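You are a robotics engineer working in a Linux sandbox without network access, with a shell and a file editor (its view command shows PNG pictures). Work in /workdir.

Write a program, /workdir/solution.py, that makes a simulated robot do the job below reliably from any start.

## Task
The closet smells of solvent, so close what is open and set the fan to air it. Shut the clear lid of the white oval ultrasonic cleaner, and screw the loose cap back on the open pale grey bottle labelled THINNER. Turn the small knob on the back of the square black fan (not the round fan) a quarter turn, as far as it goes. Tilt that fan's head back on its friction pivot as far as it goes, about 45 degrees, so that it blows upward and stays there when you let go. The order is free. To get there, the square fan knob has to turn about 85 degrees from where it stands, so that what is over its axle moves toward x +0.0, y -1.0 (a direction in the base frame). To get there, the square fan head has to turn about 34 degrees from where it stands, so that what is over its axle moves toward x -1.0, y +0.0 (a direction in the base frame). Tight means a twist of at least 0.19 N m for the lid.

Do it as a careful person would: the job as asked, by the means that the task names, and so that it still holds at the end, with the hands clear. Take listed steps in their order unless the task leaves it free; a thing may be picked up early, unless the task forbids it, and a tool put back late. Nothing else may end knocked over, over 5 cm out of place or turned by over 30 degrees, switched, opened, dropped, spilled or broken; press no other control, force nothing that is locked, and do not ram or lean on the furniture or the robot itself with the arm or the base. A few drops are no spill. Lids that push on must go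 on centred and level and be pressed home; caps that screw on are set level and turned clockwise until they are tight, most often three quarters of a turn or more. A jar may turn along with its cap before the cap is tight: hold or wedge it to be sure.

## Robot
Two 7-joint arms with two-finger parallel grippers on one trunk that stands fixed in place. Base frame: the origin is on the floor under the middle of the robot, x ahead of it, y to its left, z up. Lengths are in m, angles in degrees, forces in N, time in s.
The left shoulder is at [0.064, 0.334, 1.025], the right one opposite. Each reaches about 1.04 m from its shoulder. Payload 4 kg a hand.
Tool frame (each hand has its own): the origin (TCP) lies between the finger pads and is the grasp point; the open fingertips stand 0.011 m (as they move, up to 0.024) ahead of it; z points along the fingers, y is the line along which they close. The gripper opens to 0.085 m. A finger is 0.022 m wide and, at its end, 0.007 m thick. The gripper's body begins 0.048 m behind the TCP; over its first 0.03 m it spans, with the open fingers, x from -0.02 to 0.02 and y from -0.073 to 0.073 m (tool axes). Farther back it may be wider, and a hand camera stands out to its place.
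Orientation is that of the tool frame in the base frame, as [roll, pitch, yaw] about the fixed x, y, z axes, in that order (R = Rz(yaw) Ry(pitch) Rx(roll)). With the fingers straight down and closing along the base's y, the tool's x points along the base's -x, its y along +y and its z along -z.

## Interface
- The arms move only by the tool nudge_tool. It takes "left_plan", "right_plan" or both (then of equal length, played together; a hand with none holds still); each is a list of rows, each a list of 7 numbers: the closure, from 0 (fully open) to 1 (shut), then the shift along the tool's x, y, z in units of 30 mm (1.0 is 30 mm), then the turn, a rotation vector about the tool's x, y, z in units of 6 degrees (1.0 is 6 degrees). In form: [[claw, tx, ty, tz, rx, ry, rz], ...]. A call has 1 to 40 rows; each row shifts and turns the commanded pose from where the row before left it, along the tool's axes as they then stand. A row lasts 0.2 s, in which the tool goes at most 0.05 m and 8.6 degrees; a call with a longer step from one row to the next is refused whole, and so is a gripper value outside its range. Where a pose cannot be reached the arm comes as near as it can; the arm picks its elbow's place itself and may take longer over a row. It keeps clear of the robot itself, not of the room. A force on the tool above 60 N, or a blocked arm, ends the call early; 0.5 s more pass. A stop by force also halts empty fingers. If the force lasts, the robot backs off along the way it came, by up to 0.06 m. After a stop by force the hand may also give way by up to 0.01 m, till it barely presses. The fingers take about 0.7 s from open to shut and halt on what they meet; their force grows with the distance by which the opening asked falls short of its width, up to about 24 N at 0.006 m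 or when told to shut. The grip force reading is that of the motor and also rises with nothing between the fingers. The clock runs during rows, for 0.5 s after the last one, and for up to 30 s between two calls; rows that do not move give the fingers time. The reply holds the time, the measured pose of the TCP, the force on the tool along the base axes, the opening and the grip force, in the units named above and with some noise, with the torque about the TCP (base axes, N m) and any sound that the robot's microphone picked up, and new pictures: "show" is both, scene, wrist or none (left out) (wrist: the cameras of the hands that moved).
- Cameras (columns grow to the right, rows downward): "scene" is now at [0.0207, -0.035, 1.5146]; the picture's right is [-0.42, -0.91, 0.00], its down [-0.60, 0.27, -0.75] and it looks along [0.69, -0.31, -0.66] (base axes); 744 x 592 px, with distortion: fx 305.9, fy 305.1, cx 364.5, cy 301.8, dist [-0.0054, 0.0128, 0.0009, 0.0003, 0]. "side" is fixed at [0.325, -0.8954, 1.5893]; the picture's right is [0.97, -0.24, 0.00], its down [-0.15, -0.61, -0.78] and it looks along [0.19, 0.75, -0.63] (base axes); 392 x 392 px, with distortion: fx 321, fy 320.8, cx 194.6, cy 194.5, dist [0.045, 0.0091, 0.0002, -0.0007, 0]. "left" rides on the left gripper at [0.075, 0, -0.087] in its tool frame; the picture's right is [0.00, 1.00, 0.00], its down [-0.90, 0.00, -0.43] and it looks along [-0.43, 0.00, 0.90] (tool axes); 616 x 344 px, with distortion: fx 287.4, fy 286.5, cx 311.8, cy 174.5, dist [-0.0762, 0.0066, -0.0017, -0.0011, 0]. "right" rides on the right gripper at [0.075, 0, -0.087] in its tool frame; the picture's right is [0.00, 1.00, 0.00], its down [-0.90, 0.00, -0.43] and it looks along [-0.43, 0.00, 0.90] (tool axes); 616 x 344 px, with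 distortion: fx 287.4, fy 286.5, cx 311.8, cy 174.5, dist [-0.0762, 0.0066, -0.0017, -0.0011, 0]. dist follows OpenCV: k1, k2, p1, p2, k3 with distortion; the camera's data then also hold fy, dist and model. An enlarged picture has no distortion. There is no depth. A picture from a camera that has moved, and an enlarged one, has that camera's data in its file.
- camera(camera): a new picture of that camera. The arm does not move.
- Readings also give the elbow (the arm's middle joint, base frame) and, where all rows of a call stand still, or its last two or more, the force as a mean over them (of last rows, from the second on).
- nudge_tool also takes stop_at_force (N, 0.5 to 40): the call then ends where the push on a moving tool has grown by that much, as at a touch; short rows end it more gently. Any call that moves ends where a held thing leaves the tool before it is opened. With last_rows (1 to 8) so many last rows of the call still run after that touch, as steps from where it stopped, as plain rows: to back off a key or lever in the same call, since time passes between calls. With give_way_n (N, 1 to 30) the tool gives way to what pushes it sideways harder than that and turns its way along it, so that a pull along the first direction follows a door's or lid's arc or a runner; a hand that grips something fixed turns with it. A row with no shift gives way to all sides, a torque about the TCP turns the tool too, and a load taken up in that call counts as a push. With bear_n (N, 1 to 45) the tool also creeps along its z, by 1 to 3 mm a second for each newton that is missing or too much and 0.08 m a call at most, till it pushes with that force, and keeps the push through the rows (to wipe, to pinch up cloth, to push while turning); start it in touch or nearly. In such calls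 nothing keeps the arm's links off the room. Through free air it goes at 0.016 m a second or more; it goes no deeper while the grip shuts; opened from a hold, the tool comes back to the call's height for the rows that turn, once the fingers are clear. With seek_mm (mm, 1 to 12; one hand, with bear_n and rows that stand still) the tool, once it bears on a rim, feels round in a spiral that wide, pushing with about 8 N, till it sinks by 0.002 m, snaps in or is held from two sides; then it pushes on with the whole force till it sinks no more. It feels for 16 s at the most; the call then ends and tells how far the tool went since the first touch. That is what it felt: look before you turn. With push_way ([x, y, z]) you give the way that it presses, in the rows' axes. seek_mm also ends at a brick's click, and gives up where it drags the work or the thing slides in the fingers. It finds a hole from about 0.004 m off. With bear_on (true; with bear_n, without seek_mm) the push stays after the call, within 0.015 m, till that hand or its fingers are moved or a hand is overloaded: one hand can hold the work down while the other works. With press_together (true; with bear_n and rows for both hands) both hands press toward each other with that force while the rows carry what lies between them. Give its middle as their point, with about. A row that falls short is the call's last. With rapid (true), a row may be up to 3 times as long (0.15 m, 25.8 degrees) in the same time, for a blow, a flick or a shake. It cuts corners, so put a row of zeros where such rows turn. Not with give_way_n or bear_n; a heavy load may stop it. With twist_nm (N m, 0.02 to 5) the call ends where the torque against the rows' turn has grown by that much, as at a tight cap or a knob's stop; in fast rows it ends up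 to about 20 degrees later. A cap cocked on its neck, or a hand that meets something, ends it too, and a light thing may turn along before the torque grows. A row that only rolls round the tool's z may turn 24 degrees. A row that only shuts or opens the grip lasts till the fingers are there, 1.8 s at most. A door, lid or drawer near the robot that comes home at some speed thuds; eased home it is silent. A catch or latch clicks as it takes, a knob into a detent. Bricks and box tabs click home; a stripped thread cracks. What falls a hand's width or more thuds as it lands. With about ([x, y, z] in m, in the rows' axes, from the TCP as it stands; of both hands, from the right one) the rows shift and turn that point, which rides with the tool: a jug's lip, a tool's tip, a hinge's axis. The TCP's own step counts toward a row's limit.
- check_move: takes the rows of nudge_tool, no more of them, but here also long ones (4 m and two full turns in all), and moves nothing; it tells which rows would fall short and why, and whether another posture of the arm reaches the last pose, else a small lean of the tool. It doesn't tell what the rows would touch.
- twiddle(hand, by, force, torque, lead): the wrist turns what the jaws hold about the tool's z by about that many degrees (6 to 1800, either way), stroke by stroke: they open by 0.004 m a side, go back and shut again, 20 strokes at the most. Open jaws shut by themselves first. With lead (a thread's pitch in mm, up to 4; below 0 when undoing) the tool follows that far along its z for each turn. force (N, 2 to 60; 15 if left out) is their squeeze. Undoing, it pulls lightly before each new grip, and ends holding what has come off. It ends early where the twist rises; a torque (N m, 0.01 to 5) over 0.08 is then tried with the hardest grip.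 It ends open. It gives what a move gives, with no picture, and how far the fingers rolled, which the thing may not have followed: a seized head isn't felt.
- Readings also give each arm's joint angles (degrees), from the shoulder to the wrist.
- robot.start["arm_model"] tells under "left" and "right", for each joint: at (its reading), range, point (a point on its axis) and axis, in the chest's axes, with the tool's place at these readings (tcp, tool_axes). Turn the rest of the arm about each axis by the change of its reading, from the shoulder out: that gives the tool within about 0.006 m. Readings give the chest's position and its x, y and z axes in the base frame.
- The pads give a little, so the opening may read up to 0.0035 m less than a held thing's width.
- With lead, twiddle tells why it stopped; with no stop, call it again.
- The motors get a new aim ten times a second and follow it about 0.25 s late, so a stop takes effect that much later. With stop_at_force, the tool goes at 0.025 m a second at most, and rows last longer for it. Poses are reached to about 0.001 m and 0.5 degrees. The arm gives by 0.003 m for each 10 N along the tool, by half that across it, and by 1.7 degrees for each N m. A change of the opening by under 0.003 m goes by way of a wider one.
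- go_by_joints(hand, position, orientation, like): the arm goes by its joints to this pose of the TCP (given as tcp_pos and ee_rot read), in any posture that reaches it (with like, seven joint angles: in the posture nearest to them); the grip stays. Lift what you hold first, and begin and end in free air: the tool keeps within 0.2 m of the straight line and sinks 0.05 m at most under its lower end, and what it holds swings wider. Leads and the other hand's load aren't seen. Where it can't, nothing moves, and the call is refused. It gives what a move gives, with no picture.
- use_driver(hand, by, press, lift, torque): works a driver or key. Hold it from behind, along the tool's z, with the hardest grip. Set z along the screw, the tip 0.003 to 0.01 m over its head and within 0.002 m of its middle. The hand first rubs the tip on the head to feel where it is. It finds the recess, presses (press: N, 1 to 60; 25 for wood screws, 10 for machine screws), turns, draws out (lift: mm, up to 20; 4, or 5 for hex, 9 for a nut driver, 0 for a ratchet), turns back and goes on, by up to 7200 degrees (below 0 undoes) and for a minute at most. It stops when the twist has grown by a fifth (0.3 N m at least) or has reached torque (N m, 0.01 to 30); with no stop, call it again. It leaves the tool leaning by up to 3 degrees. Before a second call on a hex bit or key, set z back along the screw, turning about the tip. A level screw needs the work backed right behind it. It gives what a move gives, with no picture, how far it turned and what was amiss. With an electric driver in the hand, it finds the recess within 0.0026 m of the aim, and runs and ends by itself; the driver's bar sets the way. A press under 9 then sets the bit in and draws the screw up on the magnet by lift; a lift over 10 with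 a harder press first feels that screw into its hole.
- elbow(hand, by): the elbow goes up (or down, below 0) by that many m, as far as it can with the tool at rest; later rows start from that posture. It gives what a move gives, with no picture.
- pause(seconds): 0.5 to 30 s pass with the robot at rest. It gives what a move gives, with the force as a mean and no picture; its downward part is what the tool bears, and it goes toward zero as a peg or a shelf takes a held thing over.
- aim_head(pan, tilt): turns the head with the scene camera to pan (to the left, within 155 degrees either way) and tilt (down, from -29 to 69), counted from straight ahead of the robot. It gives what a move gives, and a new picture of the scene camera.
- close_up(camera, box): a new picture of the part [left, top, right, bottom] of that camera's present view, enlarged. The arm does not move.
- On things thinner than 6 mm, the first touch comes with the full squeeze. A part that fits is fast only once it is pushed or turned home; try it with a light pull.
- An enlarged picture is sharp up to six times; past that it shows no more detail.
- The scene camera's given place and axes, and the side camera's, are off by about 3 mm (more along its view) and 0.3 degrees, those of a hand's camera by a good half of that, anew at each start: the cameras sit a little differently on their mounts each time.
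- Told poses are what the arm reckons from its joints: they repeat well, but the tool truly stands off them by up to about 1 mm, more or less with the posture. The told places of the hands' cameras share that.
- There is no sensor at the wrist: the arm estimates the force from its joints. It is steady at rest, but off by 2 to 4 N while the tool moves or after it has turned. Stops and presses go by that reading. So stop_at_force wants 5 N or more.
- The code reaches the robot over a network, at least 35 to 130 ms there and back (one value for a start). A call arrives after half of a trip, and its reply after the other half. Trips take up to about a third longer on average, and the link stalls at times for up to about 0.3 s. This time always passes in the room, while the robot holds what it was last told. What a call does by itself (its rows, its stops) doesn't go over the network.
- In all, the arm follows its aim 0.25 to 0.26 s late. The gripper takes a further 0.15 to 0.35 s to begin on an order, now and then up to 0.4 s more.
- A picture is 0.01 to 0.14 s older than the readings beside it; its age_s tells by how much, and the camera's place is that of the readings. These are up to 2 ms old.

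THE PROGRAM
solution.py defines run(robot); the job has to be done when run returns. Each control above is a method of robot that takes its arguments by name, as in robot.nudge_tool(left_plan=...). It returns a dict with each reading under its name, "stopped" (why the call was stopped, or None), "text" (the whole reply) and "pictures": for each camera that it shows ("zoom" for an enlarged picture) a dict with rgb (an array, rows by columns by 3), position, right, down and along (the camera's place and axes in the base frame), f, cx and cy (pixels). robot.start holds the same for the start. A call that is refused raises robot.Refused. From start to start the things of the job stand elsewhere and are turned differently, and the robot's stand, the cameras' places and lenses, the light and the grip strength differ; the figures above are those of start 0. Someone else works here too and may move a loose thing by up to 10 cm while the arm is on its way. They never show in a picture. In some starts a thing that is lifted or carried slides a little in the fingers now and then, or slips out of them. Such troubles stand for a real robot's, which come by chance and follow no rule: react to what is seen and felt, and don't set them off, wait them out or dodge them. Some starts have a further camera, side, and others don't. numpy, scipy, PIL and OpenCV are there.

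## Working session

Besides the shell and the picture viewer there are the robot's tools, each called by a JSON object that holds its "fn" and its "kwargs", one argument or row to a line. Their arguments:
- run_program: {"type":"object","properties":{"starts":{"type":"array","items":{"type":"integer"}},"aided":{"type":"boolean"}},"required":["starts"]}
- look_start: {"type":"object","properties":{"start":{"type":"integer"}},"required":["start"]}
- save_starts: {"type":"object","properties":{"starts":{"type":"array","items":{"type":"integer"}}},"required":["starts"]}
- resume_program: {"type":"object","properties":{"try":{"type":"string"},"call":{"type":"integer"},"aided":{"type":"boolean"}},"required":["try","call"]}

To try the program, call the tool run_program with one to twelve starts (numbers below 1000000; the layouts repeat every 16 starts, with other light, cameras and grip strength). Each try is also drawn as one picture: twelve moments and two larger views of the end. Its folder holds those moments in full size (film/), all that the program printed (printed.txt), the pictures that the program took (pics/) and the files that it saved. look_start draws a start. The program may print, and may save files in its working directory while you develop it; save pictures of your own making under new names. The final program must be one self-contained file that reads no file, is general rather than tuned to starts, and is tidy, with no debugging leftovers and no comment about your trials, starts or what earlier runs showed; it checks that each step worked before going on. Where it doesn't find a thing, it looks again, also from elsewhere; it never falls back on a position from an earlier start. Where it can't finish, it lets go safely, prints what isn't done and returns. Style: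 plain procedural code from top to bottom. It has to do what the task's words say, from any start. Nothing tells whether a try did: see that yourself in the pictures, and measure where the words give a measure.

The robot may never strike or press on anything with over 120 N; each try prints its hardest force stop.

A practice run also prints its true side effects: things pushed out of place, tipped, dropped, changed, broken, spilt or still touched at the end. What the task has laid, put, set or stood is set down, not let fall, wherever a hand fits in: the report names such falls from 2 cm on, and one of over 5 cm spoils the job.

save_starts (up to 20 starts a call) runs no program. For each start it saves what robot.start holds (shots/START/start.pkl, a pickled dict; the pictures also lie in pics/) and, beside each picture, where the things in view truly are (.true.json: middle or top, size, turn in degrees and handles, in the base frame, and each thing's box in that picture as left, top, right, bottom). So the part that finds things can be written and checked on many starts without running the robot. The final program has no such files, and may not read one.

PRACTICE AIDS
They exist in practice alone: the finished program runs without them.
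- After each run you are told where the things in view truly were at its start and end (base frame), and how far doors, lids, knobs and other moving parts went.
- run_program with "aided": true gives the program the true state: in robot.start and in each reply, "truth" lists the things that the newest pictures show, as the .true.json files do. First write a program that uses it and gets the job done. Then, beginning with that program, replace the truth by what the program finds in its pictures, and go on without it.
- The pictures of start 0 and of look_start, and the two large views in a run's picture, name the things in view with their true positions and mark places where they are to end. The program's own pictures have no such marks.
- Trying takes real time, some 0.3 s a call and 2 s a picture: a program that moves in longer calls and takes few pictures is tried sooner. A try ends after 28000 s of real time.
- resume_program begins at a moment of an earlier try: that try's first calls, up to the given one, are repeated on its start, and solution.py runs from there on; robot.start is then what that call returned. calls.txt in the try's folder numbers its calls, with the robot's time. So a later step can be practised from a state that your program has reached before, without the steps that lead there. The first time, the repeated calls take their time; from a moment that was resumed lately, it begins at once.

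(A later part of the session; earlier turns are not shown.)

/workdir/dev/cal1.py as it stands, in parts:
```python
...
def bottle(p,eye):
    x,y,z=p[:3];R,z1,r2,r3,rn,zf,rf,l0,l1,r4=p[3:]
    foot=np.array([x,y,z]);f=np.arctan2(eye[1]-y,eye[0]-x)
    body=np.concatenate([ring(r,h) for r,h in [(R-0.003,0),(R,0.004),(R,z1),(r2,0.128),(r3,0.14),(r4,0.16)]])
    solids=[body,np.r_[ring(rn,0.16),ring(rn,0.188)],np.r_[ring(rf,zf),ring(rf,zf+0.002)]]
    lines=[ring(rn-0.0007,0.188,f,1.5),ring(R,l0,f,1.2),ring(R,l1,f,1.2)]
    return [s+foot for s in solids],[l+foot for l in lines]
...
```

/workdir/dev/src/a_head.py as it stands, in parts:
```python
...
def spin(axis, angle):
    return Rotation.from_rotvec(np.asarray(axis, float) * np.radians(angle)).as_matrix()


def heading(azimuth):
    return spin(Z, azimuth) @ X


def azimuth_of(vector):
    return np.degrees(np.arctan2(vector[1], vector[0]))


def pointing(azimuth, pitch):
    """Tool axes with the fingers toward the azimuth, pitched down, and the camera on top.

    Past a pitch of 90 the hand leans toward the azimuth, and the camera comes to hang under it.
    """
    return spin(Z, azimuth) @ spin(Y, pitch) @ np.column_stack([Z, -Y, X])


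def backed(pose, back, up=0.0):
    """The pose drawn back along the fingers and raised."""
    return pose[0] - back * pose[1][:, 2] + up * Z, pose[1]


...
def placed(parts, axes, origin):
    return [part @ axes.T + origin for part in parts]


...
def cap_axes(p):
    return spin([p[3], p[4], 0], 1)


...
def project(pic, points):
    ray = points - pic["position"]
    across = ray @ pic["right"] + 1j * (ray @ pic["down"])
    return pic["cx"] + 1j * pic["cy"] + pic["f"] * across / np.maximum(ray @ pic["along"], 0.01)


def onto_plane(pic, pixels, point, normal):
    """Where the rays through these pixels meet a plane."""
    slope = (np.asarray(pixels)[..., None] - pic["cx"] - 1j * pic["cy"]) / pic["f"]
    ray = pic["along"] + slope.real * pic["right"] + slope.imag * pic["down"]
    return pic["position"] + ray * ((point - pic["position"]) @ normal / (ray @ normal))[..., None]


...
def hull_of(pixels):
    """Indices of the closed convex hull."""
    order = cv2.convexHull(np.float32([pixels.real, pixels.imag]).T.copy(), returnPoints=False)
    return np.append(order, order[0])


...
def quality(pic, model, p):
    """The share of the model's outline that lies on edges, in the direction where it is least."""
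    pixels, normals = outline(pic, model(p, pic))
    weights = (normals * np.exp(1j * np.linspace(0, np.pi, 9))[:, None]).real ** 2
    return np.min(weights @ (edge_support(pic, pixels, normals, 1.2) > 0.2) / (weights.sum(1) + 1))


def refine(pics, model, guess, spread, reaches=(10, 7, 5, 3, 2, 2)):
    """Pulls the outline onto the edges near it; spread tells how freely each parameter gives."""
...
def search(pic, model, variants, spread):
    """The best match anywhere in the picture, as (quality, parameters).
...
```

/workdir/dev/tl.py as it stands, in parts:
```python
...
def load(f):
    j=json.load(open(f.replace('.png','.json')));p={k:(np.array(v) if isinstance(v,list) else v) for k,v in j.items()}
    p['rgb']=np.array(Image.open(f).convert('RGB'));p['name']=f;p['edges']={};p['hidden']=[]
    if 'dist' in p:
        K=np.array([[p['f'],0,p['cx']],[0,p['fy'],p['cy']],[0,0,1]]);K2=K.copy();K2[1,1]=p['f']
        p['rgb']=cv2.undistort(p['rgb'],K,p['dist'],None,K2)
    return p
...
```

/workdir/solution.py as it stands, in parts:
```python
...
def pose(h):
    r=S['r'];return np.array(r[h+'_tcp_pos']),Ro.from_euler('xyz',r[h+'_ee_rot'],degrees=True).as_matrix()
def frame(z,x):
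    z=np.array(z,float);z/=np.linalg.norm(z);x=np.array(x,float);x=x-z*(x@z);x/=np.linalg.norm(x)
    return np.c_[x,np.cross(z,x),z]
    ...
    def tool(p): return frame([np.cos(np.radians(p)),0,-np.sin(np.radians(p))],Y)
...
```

```bash
cd /workdir/dev/src; cat > b_move.py <<'E'


# ---------------------------------------------------------------- moving

PARKED = {"left": (np.array([0.40, 0.32, 1.15]), pointing(225, 90)),
          "right": (np.array([0.42, -0.55, 1.18]), pointing(0, 90))}


def act(robot, control, **arguments):
    state.update(getattr(robot, control)(**arguments))


def tool_pose(hand):
    axes = Rotation.from_euler("xyz", state[hand + "_ee_rot"], degrees=True).as_matrix()
    return np.array(state[hand + "_tcp_pos"]), axes


def is_at(hand, pose):
    position, axes = tool_pose(hand)
    return np.linalg.norm(position - pose[0]) < 0.006 and np.abs(axes - pose[1]).max() < 0.06


def set_grip(robot, hand, width):
    """Asks for an opening and returns the one that the fingers come to."""
    state[hand + " claw"] = float(1 - width / OPEN)
    act(robot, "nudge_tool", **{hand + "_plan": [[state[hand + " claw"], 0, 0, 0, 0, 0, 0]]})
    return state[hand + "_gripper_width"]


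def try_move(robot, hand, poses, step=0.04, rest=0, **options):
    """Moves in straight lines through the poses, and tells whether nothing stopped the hand."""
    position, axes = tool_pose(hand)
    rows = []
    for goal, goal_axes in poses:
        turn = Rotation.from_matrix(axes.T @ goal_axes).as_rotvec(degrees=True)
        count = int(max(np.linalg.norm(goal - position) / step, np.linalg.norm(turn) / 8)) + 1
        for i in range(count):
            shift = (goal - position) @ axes @ spin(turn, i / count)
            rows.append([*(shift / count / 0.03), *(turn / count / 6)])
        position, axes = goal, goal_axes
    rows = [[state[hand + " claw"], *map(float, row)] for row in rows + [[0] * 6] * rest]
    for first in range(0, len(rows), 40):
        act(robot, "nudge_tool", **{hand + "_plan": rows[first:first + 40]}, **options)
        if state["stopped"]:
            return False
    return True


def move(robot, hand, poses, **options):
    if not (try_move(robot, hand, poses, **options) and is_at(hand, poses[-1])):
        raise RuntimeError(f"the {hand} hand did not arrive ({state['stopped'] or 'fell short'})")


def arm_pose(hand, angles):
    """The tool's pose at these joint angles."""
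    arm = state["arm_model"][hand]
    axes, shift = np.eye(3), np.array(state["chest position"])
    for angle, at, point, axis in zip(angles, arm["at"], np.array(arm["point"]), arm["axis"]):
        turn = spin(axis, angle - at)
        shift, axes = shift + axes @ (point - turn @ point), axes @ turn
    return shift + axes @ arm["tcp"], axes @ np.transpose(arm["tool_axes"])


def posture(hand, pose):
    """Joint angles for a pose, with the elbow up and the wrist far from its limits."""
    def misfit(angles):
        position, axes = arm_pose(hand, angles)
        return np.r_[100 * (position - pose[0]), 20 * (axes - pose[1]).ravel(),
                     angles * [0.001, 0, 0.01, 0, 0.001, 0, 0.001]]

    limits = np.transpose(state["arm_model"][hand]["range"])
    fits = [least_squares(misfit, [0, 20, 0, 80, 0, bend, roll], bounds=limits, max_nfev=60)
            for bend, roll in ((80, 0), (80, 120), (80, -120), (-60, 0))]
    return min(fits, key=lambda fit: fit.cost).x


def travel(robot, hand, pose):
    """Goes through free air to a pose, and arrives in an easy posture."""
    orientation = Rotation.from_matrix(pose[1]).as_euler("xyz", degrees=True)
    try:
        act(robot, "go_by_joints", hand=hand, position=pose[0].tolist(),
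            orientation=orientation.tolist(), like=posture(hand, pose).tolist())
    except robot.Refused:
        move(robot, hand, [pose])
    if state["stopped"]:
        raise RuntimeError(f"the {hand} arm was stopped ({state['stopped']})")


def park(robot, hand):
    if not is_at(hand, PARKED[hand]):
        travel(robot, hand, PARKED[hand])


# ---------------------------------------------------------------- looking

# For each thing: its model, the variants to search for, their spread, and its rough radius.
THINGS = {
    "cleaner": (cleaner_model,
                [(BENCH + HINGE_HEIGHT, yaw, angle) for yaw in range(-30, 31, 10)
                 for angle in (0, 70, 82, 94)],
                [0.01, 0.01, 0.001, 5, 5], 0.17),
    "fan": (fan_model,
            [(BENCH + PIVOT_HEIGHT, yaw, tilt) for yaw in range(-36, 37, 12) for tilt in (5, 25, 45)],
            [0.01, 0.01, 0.002, 5, 5], 0.13),
    "bottle": (bottle_model, [(BENCH + BOTTLE_HEIGHT,)], [0.01, 0.01, 0.001], 0.16),
    "cap": (cap_model, [(BENCH + CAP_HALF, 0, 0)], [0.01, 0.01, 0.0005, 1, 1], 0.05),
}
BENCH_SPOTS = [np.array([x, y, BENCH + 0.08]) for x in (0.5, 0.8) for y in (-0.55, -0.25, 0.05, 0.35)]


def note_camera(camera):
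    """Keeps a camera's lens and its place: in the room for the head's, else on the tool."""
    pic = state["pictures"][camera]
    origin, axes = (np.zeros(3), np.eye(3)) if camera == "scene" else tool_pose(camera)
    mount = {key: np.array(pic[key]) @ axes for key in ("right", "down", "along")}
    state[camera + " camera"] = {**pic, **mount, "position": (pic["position"] - origin) @ axes}


def camera_now(camera):
    mount = state[camera + " camera"]
    origin, axes = (np.zeros(3), np.eye(3)) if camera == "scene" else tool_pose(camera)
    view = {key: axes @ mount[key] for key in ("right", "down", "along")}
    return {**mount, **view, "position": origin + axes @ mount["position"]}


def look(robot, camera, point, radius):
    """An enlarged picture of what lies within the radius around a point."""
    view = camera_now(camera)
    ray = point - view["position"]
    distance = np.linalg.norm(ray)
    if camera == "scene" and ray @ view["along"] < 0.97 * distance:
        tilt = min(np.degrees(np.arcsin(-ray[2] / distance)), 68)
        act(robot, "aim_head", pan=float(azimuth_of(ray)), tilt=float(tilt))
        note_camera(camera)
        view = camera_now(camera)
    size = np.array(view["rgb"].shape[1::-1])
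    half = size * np.clip(radius * view["f"] / distance / size[1], 1 / 12, 1 / 2)
    pixel = project(view, point)
    middle = np.clip([pixel.real, pixel.imag], half, size - half)
    act(robot, "close_up", camera=camera, box=[int(v) for v in (*(middle - half), *(middle + half))])
    pic = {key: np.array(value) for key, value in state["pictures"]["zoom"].items()}
    return {**pic, "edges": {}, "hidden": []}


def sight(robot, camera, thing, point, radius=None, least=0.55):
    """The thing's parameters, if one picture around the point shows it, else None."""
    model, variants, spread, own_radius = THINGS[thing]
    score, p = search(look(robot, camera, point, radius or own_radius), model, variants, spread)
    return p if score >= least else None


def inspect(robot, camera, thing, point, radius=None):
    p = sight(robot, camera, thing, point, radius)
    if p is None:
        raise RuntimeError(f"the {camera} camera does not show the {thing} where it was")
    return p


def locate(robot, thing, begin_at):
    """Looks over the bench for a thing: with the head, and failing that with each hand."""
    spots = sorted(BENCH_SPOTS, key=lambda spot: np.linalg.norm(spot[:2] - begin_at[:2]))
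    views = [("scene", spot) for spot in spots[:6]]
    views += [("left" if spot[1] > 0 else "right", spot) for spot in spots[:3]]
    for camera, spot in views:
        if camera != "scene":
            axes = pointing(180, 95) if camera == "left" else pointing(0, 45)
            travel(robot, camera, (np.array([0.42, spot[1], 1.15]), axes))
        p = sight(robot, camera, thing, spot, 0.24, least=0.4)
        if p is not None:
            p = sight(robot, camera, thing, p[:3], least=0.6)
        if camera != "scene":
            park(robot, camera)
        if p is not None:
            return p
    raise RuntimeError(f"the {thing} was not found")
E
cat > c_fan.py <<'E'


# ---------------------------------------------------------------- the cleaner

def shut_cleaner(robot):
    """Takes the lid's tab between half-open fingers: one draws it down, the other bears it."""
    cleaner = locate(robot, "cleaner", np.array([0.8, -0.25]))
    if cleaner[4] < 4:
        return
    axes = pointing(cleaner[3], 45) @ spin(Z, -90)
    travel(robot, "right", (cleaner[:3] + spin(Z, cleaner[3]) @ [-0.17, 0.03, 0.2], axes))
    set_grip(robot, "right", OPEN)
    cleaner = inspect(robot, "right", "cleaner", cleaner[:3])
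    hinge, yaw, opening = cleaner[:3], cleaner[3], cleaner[4]
    vantage = tool_pose("right")

    def at_tab(angle, over_middle):
        """The pose with the tab 0.007 behind the TCP and this far toward the upper finger."""
        tab = hinge + spin(Z, yaw) @ spin(Y, angle) @ LID_TAB
        return tab + axes @ [0, -over_middle, 0.007], axes

    set_grip(robot, "right", 0.056)
    move(robot, "right", [backed(at_tab(opening, 0.019), 0.05)])
    move(robot, "right", [at_tab(opening, 0.019)], step=0.012)
    move(robot, "right", [at_tab(a, 0.026) for a in np.linspace(opening, 72, 4)], step=0.01)
    set_grip(robot, "right", 0.032)
    move(robot, "right", [at_tab(a, np.interp(a, [45, 66], [-0.015, 0.014]))
                          for a in np.linspace(63, 12, 18)])
    slid_out = tool_pose("right")[0] - 0.032 * heading(yaw) - 0.004 * Z, axes
    move(robot, "right", [slid_out], step=0.003)
    move(robot, "right", [backed(slid_out, 0.02), vantage])
    park(robot, "right")
    opening = inspect(robot, "scene", "cleaner", hinge)[4]
    if opening >= 4:
        raise RuntimeError(f"the lid is still open by {opening:.0f} degrees")


# ---------------------------------------------------------------- the fan

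def over_fan(fan):
    return fan[:3] + spin(Z, fan[3]) @ [-0.085, 0, 0.165], pointing(fan[3], 68)


def visit_fan(robot, fan):
    """Brings the right hand over the fan, and measures the fan from there."""
    travel(robot, "right", over_fan(fan))
    return inspect(robot, "right", "fan", fan[:3], 0.09)


def head_axes(yaw, tilt):
    return spin(Z, yaw) @ spin(-Y, tilt)


def knob_angle(robot, fan):
    """How far the knob's white stripe has turned from pointing down, seen by the head."""
    axes = head_axes(*fan[3:])
    face = fan[:3] + axes @ KNOB_FACE
    pic = look(robot, "scene", face, 0.04)
    grey = cv2.GaussianBlur(pic["rgb"].mean(2), (0, 0), 1)
    rows, columns = np.indices(grey.shape)
    flat = (onto_plane(pic, columns + 1j * rows, face, axes[:, 0]) - face) @ axes @ [0, 1j, -1]
    near = np.abs(flat) < 0.011
    _, labels = cv2.connectedComponents(np.uint8(grey > 0.7 * grey[near].max()
                                                 + 0.3 * np.median(grey[near])))
    stripe = flat[labels == labels[near][grey[near].argmax()]]
    return (np.angle(np.sum((stripe - stripe.mean()) ** 2), deg=True) / 2 + 45) % 180 - 45


def turn_knob(robot):
    """Pinches the knob from above and swings the hand around the knob's axle."""
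    fan = locate(robot, "fan", np.array([0.5, -0.55]))
    if knob_angle(robot, fan) > 86:
        return
    fan = visit_fan(robot, fan)
    head = head_axes(*fan[3:])
    axle, face = head[:, 0], fan[:3] + head @ KNOB_FACE

    def at_knob(swing, back=0.0, off=0.0):
        axes = head @ spin(X, swing) @ pointing(0, 84)
        return backed((face - (0.001 + off) * axle, axes), 0.013 + back)

    set_grip(robot, "right", 0.04)
    move(robot, "right", [at_knob(-20, 0.07, 0.01), at_knob(-58, 0.04, 0.01), at_knob(-58, 0, 0.01)])
    move(robot, "right", [at_knob(-58)], step=0.004)
    if not 0.017 < set_grip(robot, "right", 0.015) < 0.023:
        raise RuntimeError("the fingers did not close on the knob")
    try_move(robot, "right", [at_knob(swing) for swing in range(-53, 43, 5)])
    set_grip(robot, "right", 0.04)
    move(robot, "right", [at_knob(42, 0, 0.012), at_knob(42, 0.05, 0.012), over_fan(fan)])
    park(robot, "right")
    angle = knob_angle(robot, locate(robot, "fan", fan))
    if angle <= 86:
        raise RuntimeError(f"the knob stands at {angle:.0f} degrees")


def tilt_fan(robot):
    """Takes the top of the head and swings it around its pivot, bearing down a little."""
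    fan = visit_fan(robot, locate(robot, "fan", np.array([0.5, -0.55])))
    if fan[4] > 43:
        return
    pivot, yaw, tilt = fan[:3], fan[3], fan[4]

    def at_head(angle):
        head = head_axes(yaw, angle)
        return pivot + head @ [0, -0.003, 0.062], head @ pointing(90, 72)

    set_grip(robot, "right", 0.075)
    travel(robot, "right", backed(at_head(tilt), 0.1))
    move(robot, "right", [at_head(tilt)], step=0.015, rest=2)
    unloaded = state["right_contact_force"][2]
    if not 0.035 < set_grip(robot, "right", 0) < 0.052:
        raise RuntimeError("the fingers did not close on the fan's head")
    for stage in (24, 36, 44, 48):
        if stage > tilt:
            angles = np.linspace(tilt, stage, int((stage - tilt) / 4) + 2)[1:]
            try_move(robot, "right", [at_head(angle) for angle in angles], rest=2)
            excess = state["right_contact_force"][2] - unloaded - 6
            pivot, tilt = pivot + np.clip(0.0002 * excess, -0.001, 0.003) * Z, stage
    set_grip(robot, "right", 0.075)
    move(robot, "right", [backed(tool_pose("right"), 0.04), backed(at_head(25), 0.1)])
    tilt = visit_fan(robot, fan)[4]
    if tilt <= 43:
        raise RuntimeError(f"the head stands at {tilt:.0f} degrees")
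    park(robot, "right")
E
cat > d_cap.py <<'E'


# ---------------------------------------------------------------- the bottle

def clearance(pose, mouth):
    """The least distance of the half-open left hand from the bottle."""
    sections = [(-0.011, 0.011, 0.035, 0.02), (-0.02, 0.02, 0.058, -0.04),
                (-0.06, 0.09, 0.045, -0.08), (-0.06, 0.09, 0.045, -0.13)]
    points = np.array([[x, y, z] for low, high, half, z in sections
                       for x in np.linspace(low, high, 6) for y in np.linspace(-half, half, 5)])
    points = points @ pose[1].T + pose[0] - mouth
    radius = np.interp(points[:, 2], [-0.06, -0.03], [0.028, 0.016])
    return np.min(np.hypot(points[:, 0], points[:, 1]) - radius)


def cap_grasp(cap, mouth):
    """A grip from above that leans toward the robot, or away from the bottle if that is near."""
    def grasp(azimuth):
        return backed((cap[:3] + 0.005 * Z, pointing(azimuth, 115)), 0.012)

    return grasp(max(range(90, 271, 10), key=lambda azimuth:
                     min(clearance(grasp(azimuth), mouth), 0.015) - 1e-5 * abs(azimuth - 180)))


def pick_cap(robot, cap, mouth):
    """Takes the cap in the left hand and returns its pose in that hand's tool frame."""
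    set_grip(robot, "left", 0.055)
    grasp = cap_grasp(cap, mouth)
    travel(robot, "left", backed(grasp, 0.06, 0.17))
    move(robot, "left", [backed(grasp, 0.06)])
    cap = inspect(robot, "left", "cap", cap[:3], 0.04)
    grasp = cap_grasp(cap, mouth)
    move(robot, "left", [backed(grasp, 0.04), grasp], step=0.008, stop_at_force=12)
    if not 0.027 < set_grip(robot, "left", 0) < 0.035:
        raise RuntimeError("the fingers did not close on the cap")
    position, axes = state["cap taken at"] = tool_pose("left")
    move(robot, "left", [backed(grasp, 0.01), backed(grasp, 0.01, 0.22)], step=0.03)
    return (cap[:3] - position) @ axes, cap_axes(cap)[:, 2] @ axes


def carrying(held, place):
    """The left hand's pose that holds the cap level at this place."""
    offset, cap_up = held
    axes = pointing(180, 115)
    axes = Rotation.align_vectors([Z], [axes @ cap_up])[0].as_matrix() @ axes
    return place - axes @ offset, axes


def measure_over_neck(robot, held, mouth):
    """The held cap and the mouth under it, seen from two sides by both hands' cameras."""
    position, axes = tool_pose("left")
    middle = position + axes @ held[0]
    tip = Rotation.align_vectors([axes @ held[1]], [Z])[0].as_rotvec(degrees=True)
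    pad = np.array([[x, y, z] for x in (-0.0125, 0.0125) for y in (0.0145, 0.024)
                    for z in (-0.03, 0.0245)])
    pads = placed([pad, pad * [1, -1, 1]], axes, position)
    pics, mouths = [], []
    for hand in ("left", "right"):
        pic = look(robot, hand, (middle + mouth) / 2, 0.05)
        pic["hidden"] = [project(pic, p)[hull_of(project(pic, p))] for p in pads]
        score, seen = search(pic, neck_model, [(mouth[2],)], [0.005, 0.005, 0.0005])
        if score < 0.35 or np.linalg.norm(seen - mouth) > 0.015:
            return None
        pics.append(pic)
        mouths.append(seen)
    pics[1]["position"] = pics[1]["position"] + mouths[0] - mouths[1]
    fits = [refine(pics, cap_model, np.r_[middle + axes @ slide, tip[:2]], [0.005] * 3 + [10] * 2,
                   (16, 12, 9, 7, 5, 3, 2, 2))
            for slide in 0.005 * np.array([0 * X, X, -X, Z, -Z])]
    score, cap = max(((np.mean([quality(pic, cap_model, p) for pic in pics]), p) for p in fits),
                     key=lambda match: match[0])
    if score < 0.35:
        raise RuntimeError("the cap is not to be seen in the hand")
    return ((cap[:3] - position) @ axes, cap_axes(cap)[:, 2] @ axes), mouths[0]


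def beside_bottle(mouth):
    return mouth - 0.13 * heading(85) + 0.035 * Z, pointing(85, 15)


def refind_bottle(robot, mouth):
    for camera in ("right", "left", "scene"):
        seen = sight(robot, camera, "bottle", mouth - 0.08 * Z, 0.24, least=0.4)
        if seen is not None:
            return seen
    raise RuntimeError("the bottle is no longer to be seen")


def seat_cap(robot, held, mouth):
    """Lowers the held cap, level and centred, onto the neck, and returns where the mouth is."""
    travel(robot, "right", backed(beside_bottle(mouth), 0.03, 0.08))
    move(robot, "right", [beside_bottle(mouth)])
    mouth = refind_bottle(robot, mouth)
    travel(robot, "left", carrying(held, mouth + 0.05 * Z))
    for _ in range(10):
        measured = measure_over_neck(robot, held, mouth)
        if measured is None:
            move(robot, "left", [carrying(held, mouth + 0.06 * Z)])
            mouth = refind_bottle(robot, mouth)
            move(robot, "right", [beside_bottle(mouth)])
            move(robot, "left", [carrying(held, mouth + 0.05 * Z)])
            continue
        held, mouth = measured
        ready = carrying(held, mouth + 0.025 * Z)
        if not is_at("left", ready):
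            move(robot, "left", [ready], step=0.008)
            continue
        try_move(robot, "left", [backed(ready, 0, -0.008), backed(ready, 0, -0.034)],
                 step=0.002, stop_at_force=7)
        if tool_pose("left")[0][2] < ready[0][2] - 0.023:
            set_grip(robot, "left", 0.05)
            del state["cap taken at"]
            return mouth
        move(robot, "left", [ready], step=0.005)
    raise RuntimeError("the cap did not go onto the neck")


def bottle_grasp(mouth):
    """A grip on the bottle's body, as far round to the robot's side as the right arm can fold."""
    shoulder = np.add(state["chest position"], state["arm_model"]["right"]["point"][1])
    for azimuth in range(55, 100, 3):
        grasp = backed((mouth - 0.113 * Z, pointing(azimuth, 15)), 0.003)
        if np.linalg.norm(backed(grasp, WRIST + 0.05)[0] - shoulder) > 0.31:
            break
    return grasp


def at_cap(mouth, azimuth, lean=10):
    return backed((mouth - 0.001 * Z, pointing(azimuth, 90 + lean)), 0.012)


def hold_bottle(robot, mouth):
    set_grip(robot, "right", 0.078)
    move(robot, "right", [backed(bottle_grasp(mouth), 0.075, 0.05)])
    grasp = bottle_grasp(refind_bottle(robot, mouth))
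    move(robot, "right", [backed(grasp, 0.05), grasp], step=0.012)
    if not 0.05 < set_grip(robot, "right", 0) < 0.06:
        raise RuntimeError("the fingers did not close on the bottle")


def tighten_cap(robot, mouth):
    pic = look(robot, "left", mouth, 0.04)
    score, cap = search(pic, cap_model, [(mouth[2] - 0.0045, 0, 0)], [0.005, 0.005, 0.0002, 1, 1])
    if score < 0.4:
        raise RuntimeError("the cap is not to be seen on the neck")
    mouth = cap[:3] + 0.0045 * Z
    for stroke in range(3):
        set_grip(robot, "left", 0.042)
        move(robot, "left", [at_cap(mouth, 190), at_cap(mouth, 220)], step=0.01)
        set_grip(robot, "left", 0)
        try_move(robot, "left", [at_cap(mouth, a) for a in np.linspace(220, 160, 9)[1:]], bear_n=4,
                 push_way=(-Z @ at_cap(mouth, 0)[1]).tolist())
    for stroke in range(5):
        set_grip(robot, "left", 0.042)
        move(robot, "left", [at_cap(mouth - 0.002 * Z, 200, 0)], step=0.01)
        act(robot, "twiddle", hand="left", by=45, torque=0.26, lead=4)
        look(robot, "left", mouth, 0.04)
    for i in range(30):
        act(robot, "pause", seconds=0.5)
    move(robot, "left", [backed(at_cap(mouth, 180), 0, 0.04)], step=0.015)


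def cap_bottle(robot):
    mouth = locate(robot, "bottle", np.array([0.5, 0.05]))
    held = pick_cap(robot, locate(robot, "cap", mouth), mouth)
    mouth = seat_cap(robot, held, mouth)
    move(robot, "left", [backed(at_cap(mouth, 180), 0, 0.035)], step=0.01)
    hold_bottle(robot, mouth)
    tighten_cap(robot, mouth)
    let_go(robot)


# ---------------------------------------------------------------- the job

def let_go(robot):
    """Sets the cap down if it is carried, opens both hands, backs them out and parks them."""
    taken_at = state.pop("cap taken at", None)
    if taken_at and state["left_gripper_width"] > 0.015:
        try_move(robot, "left", [backed(tool_pose("left"), 0, 0.03), backed(taken_at, 0, 0.23),
                                 backed(taken_at, 0, 0.02)])
        try_move(robot, "left", [taken_at], stop_at_force=7)
    for hand in ("left", "right"):
        if tool_pose(hand)[0][2] < 1.1:
            set_grip(robot, hand, min(state[hand + "_gripper_width"] + 0.022, OPEN))
            clear = backed(tool_pose(hand), 0.06)
            try_move(robot, hand, [clear], step=0.015)
            try_move(robot, hand, [backed(clear, 0, max(1.08 - clear[0][2], 0))])
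        park(robot, hand)


def run(robot):
    state.clear()
    state.update(robot.start, **{"left claw": 0.0, "right claw": 0.0})
    for camera in ("scene", "left", "right"):
        note_camera(camera)
    for job, step in (("shutting the cleaner's lid", shut_cleaner),
                      ("turning the fan's knob", turn_knob),
                      ("tilting the fan's head", tilt_fan),
                      ("screwing the cap on the bottle", cap_bottle)):
        for _ in range(3):
            try:
                let_go(robot)
                step(robot)
                break
            except (RuntimeError, robot.Refused) as trouble:
                print(f"Trouble in {job}: {trouble}.")
        else:
            print(f"Not done: {job}.")
    let_go(robot)
E
cat > z_hook.py <<'E'


# ======== dev hook (never part of the final program)
import time as _time
np.set_printoptions(precision=4, suppress=True, linewidth=200)
_LOG = []
_print = print
def _w(*a):
    _LOG.append(' '.join(str(x) for x in a))
    open('log.txt', 'w').write('\n'.join(_LOG) + '\n')
def print(*a):
    _print(*a); _w('PRINT', *a)
_KEYS = ('time_s', 'left_', 'right_', 'chest', 'head pan', 'right joints allow', 'left joints allow')
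_NAMES = ('lid', 'thinner bottle', 'square fan', 'square fan head', 'square fan knob', 'ultrasonic cleaner lid')
_LAST = {}
_N = [0]
def _truth(r):
    for t in r.get('truth') or []:
        if t['name'] in _NAMES:
            v = {k: t[k] for k in ('centre', 'now', 'yaw', 'tilt') if k in t}
            if _LAST.get(t['name']) != v: _w('      TRUE', t['name'], *v.values())
            _LAST[t['name']] = v
def act(robot, control, **k):
    _N[0] += 1
    try:
        r = getattr(robot, control)(**k)
    except robot.Refused as e:
        _w(_N[0], control, 'REFUSED', e); raise
    state.update(r)
    h = k.get('hand') or ('right' if 'right_plan' in k else 'left')
    extra = [l for l in r['text'].split('\n') if not l.startswith(_KEYS)]
    if control in ('close_up', 'camera', 'aim_head'):
        _w(_N[0], control, k.get('camera', ''))
    else:
        o = 'right' if h == 'left' else 'left'
        _w(_N[0], control[:5], h[0], len(k.get(h + '_plan', [])), 't', r['time_s'], 'p', r[h + '_tcp_pos'], 'r', r[h + '_ee_rot'], 'F', r[h + '_contact_force'], 'Mz', r[h + '_torque'][2], r[o + '_torque'][2],
           'w', r[h + '_gripper_width'], r[h + '_gripper_force'], 'q', [int(v) for v in r[h + '_joint angles']], *extra)
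    _truth(r)
def _wrap(name, show):
    f = globals()[name]
    def g(*a, **k):
        if show is None: _w('==', name)
        v = f(*a, **k)
        if show: _w('   ->', name, *show(a, v))
        return v
    globals()[name] = g
_wrap('search', lambda a, v: (a[1].__name__, round(v[0], 2), v[1]))
_wrap('knob_angle', lambda a, v: (round(v, 1),))
_wrap('measure_over_neck', lambda a, v: (v and (v[0][0], v[0][1], tool_pose('left')[0] + tool_pose('left')[1] @ v[0][0] - v[1]),))
for _n in ('shut_cleaner', 'turn_knob', 'tilt_fan', 'cap_bottle', 'pick_cap', 'seat_cap', 'hold_bottle', 'tighten_cap', 'let_go'): _wrap(_n, None)
_run = run
def run(robot):
    _truth(robot.start)
    _run(robot)
E
cat > /workdir/dev/build.sh <<'E'
#!/bin/sh
# build.sh final | hook [extra file]
cd /workdir/dev/src
if [ "$1" = final ]; then cat [a-y]_*.py > /workdir/solution.py; else cat [a-z]_*.py $2 > /workdir/solution.py; fi
python3 -m py_compile /workdir/solution.py && rm -rf /workdir/__pycache__
E
chmod +x ../build.sh; ../build.sh hook; cd ..; cat > t2.py <<'E'
from tl import *
import pickle,scipy;print(scipy.__version__)
state.update(pickle.load(open('/workdir/shots/0/start.pkl','rb')))
print(np.add(state["chest position"], state["arm_model"]["right"]["point"][1]))
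print(pointing(0,45)@spin(Z,-90))
def sh(n,h,p):
    t=time.time();q=posture(h,p);print(n,q.round(0),round(np.linalg.norm(arm_pose(h,q)[0]-p[0]),4),round(time.time()-t,1))
for h in PARKED: sh('park',h,PARKED[h])
for x in (.816,.916): sh('lidview','right',(np.array([x-.17,-.25,1.12]),pointing(0,45)@spin(Z,-90)))
for x,y in ((.47,-.52),(.57,-.57)):
    f=np.array([x,y,.895,0,8]);sh('over','right',over_fan(f))
    for a,b in ((8,.1),(8,0),(48,0),(48,.04),(25,.1)):
        H=head_axes(0,a);sh(f'tilt{a}','right',backed((f[:3]+H@[0,0,.062],H@pointing(90,72)),b))
for m in ([.465,.042],[.5,-.06],[.617,.07],[.42,0]):
    m=np.r_[m,.988];sh('beside','right',backed(beside_bottle(m),.03,.08));g=bottle_grasp(m);print(azimuth_of(g[1][:,2]));sh('pre','right',backed(g,.075,.05));sh('grasp','right',g)
    for a in (160,220): sh('cap','left',at_cap(m,a))
E
python3 t2.py
```

```text
1.16.1
[ 0.0654 -0.3309  1.0246]
[[ 0.      0.7071  0.7071]
 [ 1.     -0.      0.    ]
 [ 0.      0.7071 -0.7071]]
park [  1.   4.  -0.  84.   0.  93. 134.] 0.0 0.1
park [-32.  16.   0.  63.  -0. 101.  32.] 0.0 0.1
lidview [12. 11. -0. 98. 18. 28. 65.] 0.0 0.1
lidview [ 9. 24. -0. 80. 13. 33. 72.] 0.0 0.1
over [-42.  -2.   0. 110. -18.  56.  50.] 0.0 0.1
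tilt8 [-43.  23.  -0.  80. -19.  84. 137.] 0.0 0.1
tilt8 [-39.  26.  -0.  93. -20.  67. 139.] 0.0 0.1
tilt48 [-63.  24.   1. 128. 109. -55.  39.] 0.0 0.1
tilt48 [-68.  20.   1. 126. 116. -60.  34.] 0.0 0.1
tilt25 [-55.  13.   1. 101. 147. -71. -18.] 0.0 0.1
over [-38.  12.   0.  94. -16.  57.  45.] 0.0 0.0
tilt8 [-40.  39.  -0.  53. -19.  94. 130.] 0.0 0.1
tilt8 [-36.  40.  -1.  68. -19.  77. 133.] 0.0 0.1
tilt48 [-54.  32.   1. 110. 109. -53.  26.] 0.0 0.1
tilt48 [-58.  29.   1. 110. 114. -57.  23.] 0.0 0.1
tilt25 [-48.  26.   1.  82. 148. -73. -27.] 0.0 0.1
beside [-13.  22.   0. 114. 106. -85. -44.] 0.0 0.1
76.0
pre [  1.  42.  -0. 132.  76. -73.  -6.] 0.0 0.1
grasp [ 13.  54.  -0. 126.  63. -75.   0.] 0.0 0.1
cap [ 37.  21.  -1.  90.   4.  59. 161.] 0.0 0.1
cap [41. 26. -1. 82. 11. 71. 95.] 0.0 0.1
beside [-25.  29.   1. 102. 114. -95. -46.] 0.0 0.1
70.0
pre [-15.  42.   0. 130.  87. -75.  -8.] 0.0 0.1
grasp [ -2.  54.   0. 127.  72. -75.   1.] 0.0 0.1
cap [ 43.  33.  -1.  70.   5.  67. 155.] 0.0 0.1
cap [47. 40. -1. 58. 10. 82. 92.] 0.0 0.1
beside [ -6.  37.   1.  85. 103. -83. -58.] 0.0 0.1
55.00000000000001
pre [ 15.  43.  -0. 125.  43. -66.  -9.] 0.0 0.1
grasp [ 21.  55.  -0. 112.  36. -65.  -7.] 0.0 0.1
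cap [ 25.  37.  -1.  64.   2.  69. 174.] 0.0 0.1
cap [ 30.  42.  -0.  54.  10.  80. 109.] 0.0 0.1
beside [-21.  18.   0. 119. 112. -90. -40.] 0.0 0.1
82.0
pre [ -8.  42.   0. 133.  91. -75.  -6.] 0.0 0.1
grasp [  5.  54.   0. 130.  76. -76.   4.] 0.0 0.1
cap [ 44.  20.  -1.  91.   5.  59. 152.] 0.0 0.1
cap [49. 26. -1. 82. 11. 72. 88.] 0.0 0.1
```

```bash
cd /workdir/dev; sed -i 's/head @ pointing(90, 72)/head @ pointing(-90, 108)/' src/c_fan.py; sed -i 's/at_cap(mouth, 190), at_cap(mouth, 220)/at_cap(mouth, 200), at_cap(mouth, 228)/; s/linspace(220, 160, 9)/linspace(228, 168, 9)/' src/d_cap.py; ./build.sh hook; python3 - <<'E'
import json,glob
for i in range(16):
    T={}
    for f in glob.glob(f'/workdir/shots/{i}/pics/*.true.json'):
        j=json.load(open(f))
        for t in (j if isinstance(j,list) else j['things']): T[t['name']]=t
    h=T['ultrasonic cleaner lid']['pivot'];b=T.get('thinner bottle',{}).get('centre',[0,0])
    print(i,'stand',round(h[0]-.866,2),round(h[1]+.237,2),'bottle rel',round(b[0]-h[0]+.866,3),round(b[1]-h[1]-.237,3),end=' | ')
E
```

```text
0 stand 0.0 0.0 bottle rel 0.546 0.059 | 1 stand 0.0 0.0 bottle rel 0.522 0.078 | 2 stand 0.0 -0.05 bottle rel 0.545 0.076 | 3 stand 0.05 0.0 bottle rel 0.517 0.044 | 4 stand 0.0 -0.05 bottle rel 0.542 0.078 | 5 stand 0.0 -0.05 bottle rel 0.544 0.038 | 6 stand 0.0 0.0 bottle rel 0.526 0.041 | 7 stand 0.05 -0.05 bottle rel 0.513 0.057 | 8 stand -0.05 -0.05 bottle rel 0.515 0.092 | 9 stand 0.0 0.0 bottle rel 0.534 0.04 | 10 stand 0.05 0.0 bottle rel 0.512 0.071 | 11 stand -0.05 -0.05 bottle rel 0.53 0.063 | 12 stand 0.0 0.0 bottle rel 0.529 0.064 | 13 stand 0.0 0.0 bottle rel 0.537 0.045 | 14 stand 0.0 -0.05 bottle rel 0.518 0.041 | 15 stand 0.0 -0.05 bottle rel 0.526 0.054 | 
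```

{"fn": "run_program", "kwargs": {
  "starts": [8,26,33,14],
  "aided": true
}}

```text
start 8: the program ran to its end; ended at 354 s after 165 calls; force stops 0; side effects: none; picture: runs/012_start8/film.png
truly, at the start (base frame, m): ultrasonic cleaner lid middle [0.818, -0.287, 0.99], turned to 94.0 degrees (shut 0.0, open 100.0); thinner bottle middle [0.465, 0.042, 0.894], turned 6.0 degrees; square fan knob middle [0.437, -0.529, 0.936], turned to 0.0 degrees (shut 0.0, open 90.0); square fan head middle [0.472, -0.57, 0.895], turned to 8.0 degrees (shut -30.0, open 45.0); tapered printer hood middle [0.656, 0.032, 1.104], turned -91.0 degrees; support raft middle [0.64, -0.01, 1.294], turned -90.0 degrees; support raft middle [0.62, 0.075, 1.279], turned -90.0 degrees; parts tray middle [0.65, 0.044, 1.277], turned -91.0 degrees; dust blower middle [0.484, -0.409, 0.832], turned -152.0 degrees; tapered printer clean button middle [0.551, 0.003, 0.849], slid to -0.0 (shut 0.0, open 0.002); lid middle [0.4, 0.06, 0.811], turned -90.0 degrees; parts lifter middle [0.404, -0.376, 0.808], turned -166.0 degrees; nozzle gauge middle [0.608, -0.412, 0.894], turned -62.0 degrees; tapered printer print button middle [0.552, 0.038, 0.849], slid to -0.0 (shut 0.0, open 0.002); square fan middle [0.47, -0.57, 0.853], turned 90.0 degrees; wash jar lid middle [0.622, -0.153, 0.887], turned -90.0 degrees
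truly, at the end (base frame, m): ultrasonic cleaner lid middle [0.748, -0.287, 0.919], turned to -0.0 degrees (shut 0.0, open 100.0); thinner bottle middle [0.464, 0.04, 0.894], turned 1.0 degrees; square fan knob middle [0.417, -0.531, 0.907], turned to 90.0 degrees (shut 0.0, open 90.0); square fan head middle [0.472, -0.57, 0.896], turned to 44.9 degrees (shut -30.0, open 45.0); square fan rotor middle [0.47, -0.57, 0.895], turned to 2250630.9 degrees (shut 0.0, open 360.0); support raft middle [0.665, 0.402, 1.259], turned -86.0 degrees; drying tray middle [0.675, 0.476, 1.235], turned -90.0 degrees; lid middle [0.464, 0.04, 0.981], turned -12.0 degrees; support raft middle [0.65, 0.515, 1.248], turned -86.0 degrees; wrapped screen middle [0.545, 0.465, 0.883], turned -89.0 degrees; printed collar middle [0.446, 0.257, 0.814], turned 10.0 degrees; printed collar middle [0.417, 0.27, 0.809], turned 110.0 degrees; printed turret middle [0.404, 0.243, 0.816], turned -90.0 degrees; wrapped steel tray middle [0.536, 0.47, 0.866], turned -90.0 degrees; printed turret middle [0.439, 0.218, 0.818], turned -40.0 degrees; printed collar middle [0.391, 0.22, 0.808], turned 160.0 degrees
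truly, parts that move: ultrasonic cleaner lid turns from 0 (shut) to 100 (open) degrees: 94 at the start, -0 to 94 on the way, -0 at the end; square fan knob turns from 0 (shut) to 90 (open) degrees: 0 at the start, 0 to 90 on the way, 90 at the end; square fan head turns from -30 (shut) to 45 (open) degrees: 8 at the start, 3.4 to 45 on the way, 44.9 at the end; tapered printer clean button slides from 0 (shut) to 2 (open) mm: -0 at the start, -0 to -0 on the way, -0 at the end; tapered printer print button slides from 0 (shut) to 2 (open) mm: -0 at the start, -0 to -0 on the way, -0 at the end; ultrasonic cleaner start button slides from 0 (shut) to 2 (open) mm: -0 at the start, -0 to -0 on the way, -0 at the end; air pump power button slides from 0 (shut) to 2 (open) mm: -0 at the start, -0 to -0 on the way, -0 at the end; airbrush trigger slides from 0 (shut) to 3 (open) mm: -0 at the start, -0 to -0 on the way, -0 at the end
Trouble in shutting the cleaner's lid: the right hand did not arrive (stopped in row 4 (right hand): the held thing left the tool; the commanded pose is now the measured one).
Trouble in tilting the fan's head: the right hand did not arrive (fell short).

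start 26: the program ran to its end; ended at 383 s after 166 calls; force stops 0; side effects: none; picture: runs/012_start26/film.png
truly, at the start (base frame, m): ultrasonic cleaner lid middle [0.918, -0.237, 0.99], turned to 94.0 degrees (shut 0.0, open 100.0); thinner bottle middle [0.562, 0.071, 0.894], turned 86.0 degrees; square fan knob middle [0.537, -0.479, 0.936], turned to 0.0 degrees (shut 0.0, open 90.0); square fan head middle [0.572, -0.52, 0.895], turned to 8.0 degrees (shut -30.0, open 45.0); support raft middle [0.72, 0.125, 1.279], turned -90.0 degrees; tapered printer hood middle [0.756, 0.082, 1.104], turned -91.0 degrees; support raft middle [0.74, 0.04, 1.294], turned -90.0 degrees; parts tray middle [0.75, 0.094, 1.277], turned -91.0 degrees; lid middle [0.5, 0.11, 0.811], turned -90.0 degrees; tapered printer clean button middle [0.651, 0.053, 0.849], slid to -0.0 (shut 0.0, open 0.002); tapered printer print button middle [0.652, 0.088, 0.849], slid to -0.0 (shut 0.0, open 0.002); tapered printer power button middle [0.653, 0.123, 0.849], slid to -0.0 (shut 0.0, open 0.002); nozzle case middle [0.55, 0.158, 0.808], turned -102.0 degrees; wash jar lid middle [0.722, -0.103, 0.887], turned -90.0 degrees; plastic scraper middle [0.53, -0.159, 0.808], turned -148.0 degrees; tapered printer middle [0.756, 0.082, 1.015], turned -91.0 degrees
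truly, at the end (base frame, m): ultrasonic cleaner lid middle [0.918, -0.237, 0.99], turned to 94.0 degrees (shut 0.0, open 100.0); thinner bottle middle [0.562, 0.071, 0.894], turned 87.0 degrees; square fan knob middle [0.517, -0.477, 0.907], turned to 90.0 degrees (shut 0.0, open 90.0); square fan head middle [0.569, -0.519, 0.896], turned to 44.9 degrees (shut -30.0, open 45.0); square fan rotor middle [0.568, -0.519, 0.895], turned to 2447985.1 degrees (shut 0.0, open 360.0); lid middle [0.562, 0.071, 0.981], turned 12.0 degrees; printed turret middle [0.504, 0.293, 0.816], turned -90.0 degrees; printed collar middle [0.491, 0.27, 0.808], turned 160.0 degrees; printed collar middle [0.517, 0.32, 0.809], turned 110.0 degrees; printed collar middle [0.51, 0.257, 0.812], turned 60.0 degrees; printed collar middle [0.546, 0.307, 0.814], turned 10.0 degrees; printed turret middle [0.539, 0.268, 0.818], turned -40.0 degrees; parts dish middle [0.528, 0.285, 0.808], turned -90.0 degrees; square fan middle [0.568, -0.519, 0.853], turned 90.0 degrees; support raft middle [0.72, 0.125, 1.279], turned -90.0 degrees; support raft middle [0.765, 0.452, 1.259], turned -86.0 degrees
truly, parts that move: ultrasonic cleaner lid turns from 0 (shut) to 100 (open) degrees: 94 at the start, 94 to 94 on the way, 94 at the end; square fan knob turns from 0 (shut) to 90 (open) degrees: 0 at the start, 0 to 90 on the way, 90 at the end; square fan head turns from -30 (shut) to 45 (open) degrees: 8 at the start, 7.8 to 45 on the way, 44.9 at the end; tapered printer clean button slides from 0 (shut) to 2 (open) mm: -0 at the start, -0 to -0 on the way, -0 at the end; tapered printer print button slides from 0 (shut) to 2 (open) mm: -0 at the start, -0 to -0 on the way, -0 at the end; tapered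 printer power button slides from 0 (shut) to 2 (open) mm: -0 at the start, -0 to -0 on the way, -0 at the end; ultrasonic cleaner start button slides from 0 (shut) to 2 (open) mm: -0 at the start, -0 to -0 on the way, -0 at the end; square fan rotor turns from 0 (shut) to 360 (open) degrees: -0 at the start, -0 to 2.44799e+06 on the way, 2.44799e+06 at the end
Trouble in shutting the cleaner's lid: the right camera does not show the cleaner where it was.
Trouble in shutting the cleaner's lid: the right camera does not show the cleaner where it was.
Trouble in shutting the cleaner's lid: the right camera does not show the cleaner where it was.
Not done: shutting the cleaner's lid.
Trouble in tilting the fan's head: the right hand did not arrive (fell short).

start 33: the program ran to its end; ended at 362 s after 156 calls; force stops 0; side effects: none; picture: runs/012_start33/film.png
truly, at the start (base frame, m): ultrasonic cleaner lid middle [0.869, -0.237, 0.99], turned to 94.0 degrees (shut 0.0, open 100.0); thinner bottle middle [0.522, 0.078, 0.894], turned -102.0 degrees; square fan knob middle [0.487, -0.479, 0.936], turned to 0.0 degrees (shut 0.0, open 90.0); square fan head middle [0.522, -0.52, 0.895], turned to 8.0 degrees (shut -30.0, open 45.0); support raft middle [0.715, 0.452, 1.259], turned -86.0 degrees; drying tray middle [0.725, 0.526, 1.235], turned -90.0 degrees; wrapped screen middle [0.595, 0.515, 0.883], turned -89.0 degrees; wrapped steel tray middle [0.586, 0.52, 0.866], turned -90.0 degrees; steel tray middle [0.575, 0.515, 0.85], turned -89.0 degrees; wrapped deep tray middle [0.548, 0.504, 0.827], turned -85.0 degrees; printed collar middle [0.467, 0.32, 0.809], turned 110.0 degrees; wrapped shallow tray middle [0.518, 0.5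, 0.807], turned -88.0 degrees; printed turret middle [0.454, 0.293, 0.816], turned -90.0 degrees; printed collar middle [0.496, 0.307, 0.814], turned 10.0 degrees; square printer hood middle [0.772, 0.524, 1.087], turned -90.0 degrees; printed collar middle [0.441, 0.27, 0.808], turned 160.0 degrees
truly, at the end (base frame, m): ultrasonic cleaner lid middle [0.869, -0.237, 0.99], turned to 94.0 degrees (shut 0.0, open 100.0); thinner bottle middle [0.521, 0.077, 0.894], turned -104.0 degrees; square fan knob middle [0.465, -0.479, 0.907], turned to 90.0 degrees (shut 0.0, open 90.0); square fan head middle [0.519, -0.518, 0.896], turned to 44.9 degrees (shut -30.0, open 45.0); square fan rotor middle [0.518, -0.518, 0.895], turned to 2130669.0 degrees (shut 0.0, open 360.0); lid middle [0.521, 0.077, 0.981], turned -1.0 degrees; printed turret middle [0.454, 0.293, 0.816], turned -90.0 degrees; printed collar middle [0.467, 0.32, 0.809], turned 110.0 degrees; printed collar middle [0.441, 0.27, 0.808], turned 160.0 degrees; printed collar middle [0.496, 0.307, 0.814], turned 10.0 degrees; printed collar middle [0.46, 0.257, 0.812], turned 60.0 degrees; printed turret middle [0.489, 0.268, 0.818], turned -40.0 degrees; parts dish middle [0.478, 0.285, 0.808], turned -90.0 degrees; support raft middle [0.67, 0.125, 1.279], turned -90.0 degrees; support raft middle [0.715, 0.452, 1.259], turned -86.0 degrees; square fan middle [0.518, -0.518, 0.853], turned 92.0 degrees
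truly, parts that move: ultrasonic cleaner lid turns from 0 (shut) to 100 (open) degrees: 94 at the start, 94 to 94 on the way, 94 at the end; square fan knob turns from 0 (shut) to 90 (open) degrees: 0 at the start, 0 to 90 on the way, 90 at the end; square fan head turns from -30 (shut) to 45 (open) degrees: 8 at the start, 4.4 to 45 on the way, 44.9 at the end; ultrasonic cleaner start button slides from 0 (shut) to 2 (open) mm: -0 at the start, -0 to -0 on the way, -0 at the end; air pump power button slides from 0 (shut) to 2 (open) mm: -0 at the start, -0 to -0 on the way, -0 at the end; square fan rotor turns from 0 (shut) to 360 (open) degrees: -0 at the start, -0 to 2.13067e+06 on the way, 2.13067e+06 at the end; yellow tweezers leg turns from 0 (shut) to 2 (open) degrees: -0 at the start, -0 to -0 on the way, -0 at the end; tapered printer power button slides from 0 (shut) to 2 (open) mm: -0 at the start, -0 to -0 on the way, -0 at the end
Trouble in shutting the cleaner's lid: the right camera does not show the cleaner where it was.
Trouble in shutting the cleaner's lid: the right camera does not show the cleaner where it was.
Trouble in shutting the cleaner's lid: the right camera does not show the cleaner where it was.
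Not done: shutting the cleaner's lid.

start 14: the program ran to its end; ended at 336 s after 155 calls; force stops 0; side effects: none; picture: runs/012_start14/film.png
truly, at the start (base frame, m): ultrasonic cleaner lid middle [0.868, -0.287, 0.99], turned to 94.0 degrees (shut 0.0, open 100.0); thinner bottle middle [0.518, -0.009, 0.894], turned 135.0 degrees; square fan knob middle [0.487, -0.529, 0.936], turned to 0.0 degrees (shut 0.0, open 90.0); square fan head middle [0.522, -0.57, 0.895], turned to 8.0 degrees (shut -30.0, open 45.0); tapered printer hood middle [0.706, 0.032, 1.104], turned -91.0 degrees; support raft middle [0.67, 0.075, 1.279], turned -90.0 degrees; support raft middle [0.69, -0.01, 1.294], turned -90.0 degrees; parts tray middle [0.7, 0.044, 1.277], turned -91.0 degrees; tapered printer clean button middle [0.601, 0.003, 0.849], slid to -0.0 (shut 0.0, open 0.002); tapered printer print button middle [0.602, 0.038, 0.849], slid to -0.0 (shut 0.0, open 0.002); tapered printer power button middle [0.603, 0.073, 0.849], slid to -0.0 (shut 0.0, open 0.002); lid middle [0.45, 0.06, 0.811], turned -90.0 degrees; wash jar lid middle [0.672, -0.153, 0.887], turned -90.0 degrees; tapered printer middle [0.706, 0.032, 1.015], turned -91.0 degrees; nozzle case middle [0.5, 0.108, 0.808], turned -102.0 degrees; parts lifter middle [0.454, -0.376, 0.808], turned -166.0 degrees
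truly, at the end (base frame, m): ultrasonic cleaner lid middle [0.798, -0.287, 0.919], turned to -0.0 degrees (shut 0.0, open 100.0); thinner bottle middle [0.515, -0.008, 0.894], turned 137.0 degrees; square fan knob middle [0.47, -0.526, 0.907], turned to 89.9 degrees (shut 0.0, open 90.0); square fan head middle [0.523, -0.566, 0.896], turned to 44.9 degrees (shut -30.0, open 45.0); square fan rotor middle [0.522, -0.566, 0.895], turned to 2126422.6 degrees (shut 0.0, open 360.0); support raft middle [0.715, 0.402, 1.259], turned -86.0 degrees; printed turret middle [0.454, 0.243, 0.816], turned -90.0 degrees; printed collar middle [0.467, 0.27, 0.809], turned 110.0 degrees; printed collar middle [0.496, 0.257, 0.814], turned 10.0 degrees; printed collar middle [0.441, 0.22, 0.808], turned 160.0 degrees; wrapped screen middle [0.595, 0.465, 0.883], turned -89.0 degrees; printed collar middle [0.46, 0.207, 0.812], turned 60.0 degrees; printed turret middle [0.489, 0.218, 0.818], turned -40.0 degrees; parts dish middle [0.478, 0.235, 0.808], turned -90.0 degrees; drying tray middle [0.725, 0.476, 1.235], turned -90.0 degrees; wrapped steel tray middle [0.586, 0.47, 0.866], turned -90.0 degrees
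truly, parts that move: ultrasonic cleaner lid turns from 0 (shut) to 100 (open) degrees: 94 at the start, -0 to 94 on the way, -0 at the end; square fan knob turns from 0 (shut) to 90 (open) degrees: 0 at the start, 0 to 90 on the way, 89.9 at the end; square fan head turns from -30 (shut) to 45 (open) degrees: 8 at the start, 5.8 to 45 on the way, 44.9 at the end; tapered printer clean button slides from 0 (shut) to 2 (open) mm: -0 at the start, -0 to -0 on the way, -0 at the end; tapered printer print button slides from 0 (shut) to 2 (open) mm: -0 at the start, -0 to -0 on the way, -0 at the end; tapered printer power button slides from 0 (shut) to 2 (open) mm: -0 at the start, -0 to -0 on the way, -0 at the end; ultrasonic cleaner start button slides from 0 (shut) to 2 (open) mm: -0 at the start, -0 to -0 on the way, -0 at the end; air pump power button slides from 0 (shut) to 2 (open) mm: -0 at the start, -0 to -0 on the way, -0 at the end
Trouble in shutting the cleaner's lid: the right hand did not arrive (stopped in row 5 (right hand): the held thing left the tool; the commanded pose is now the measured one).
```

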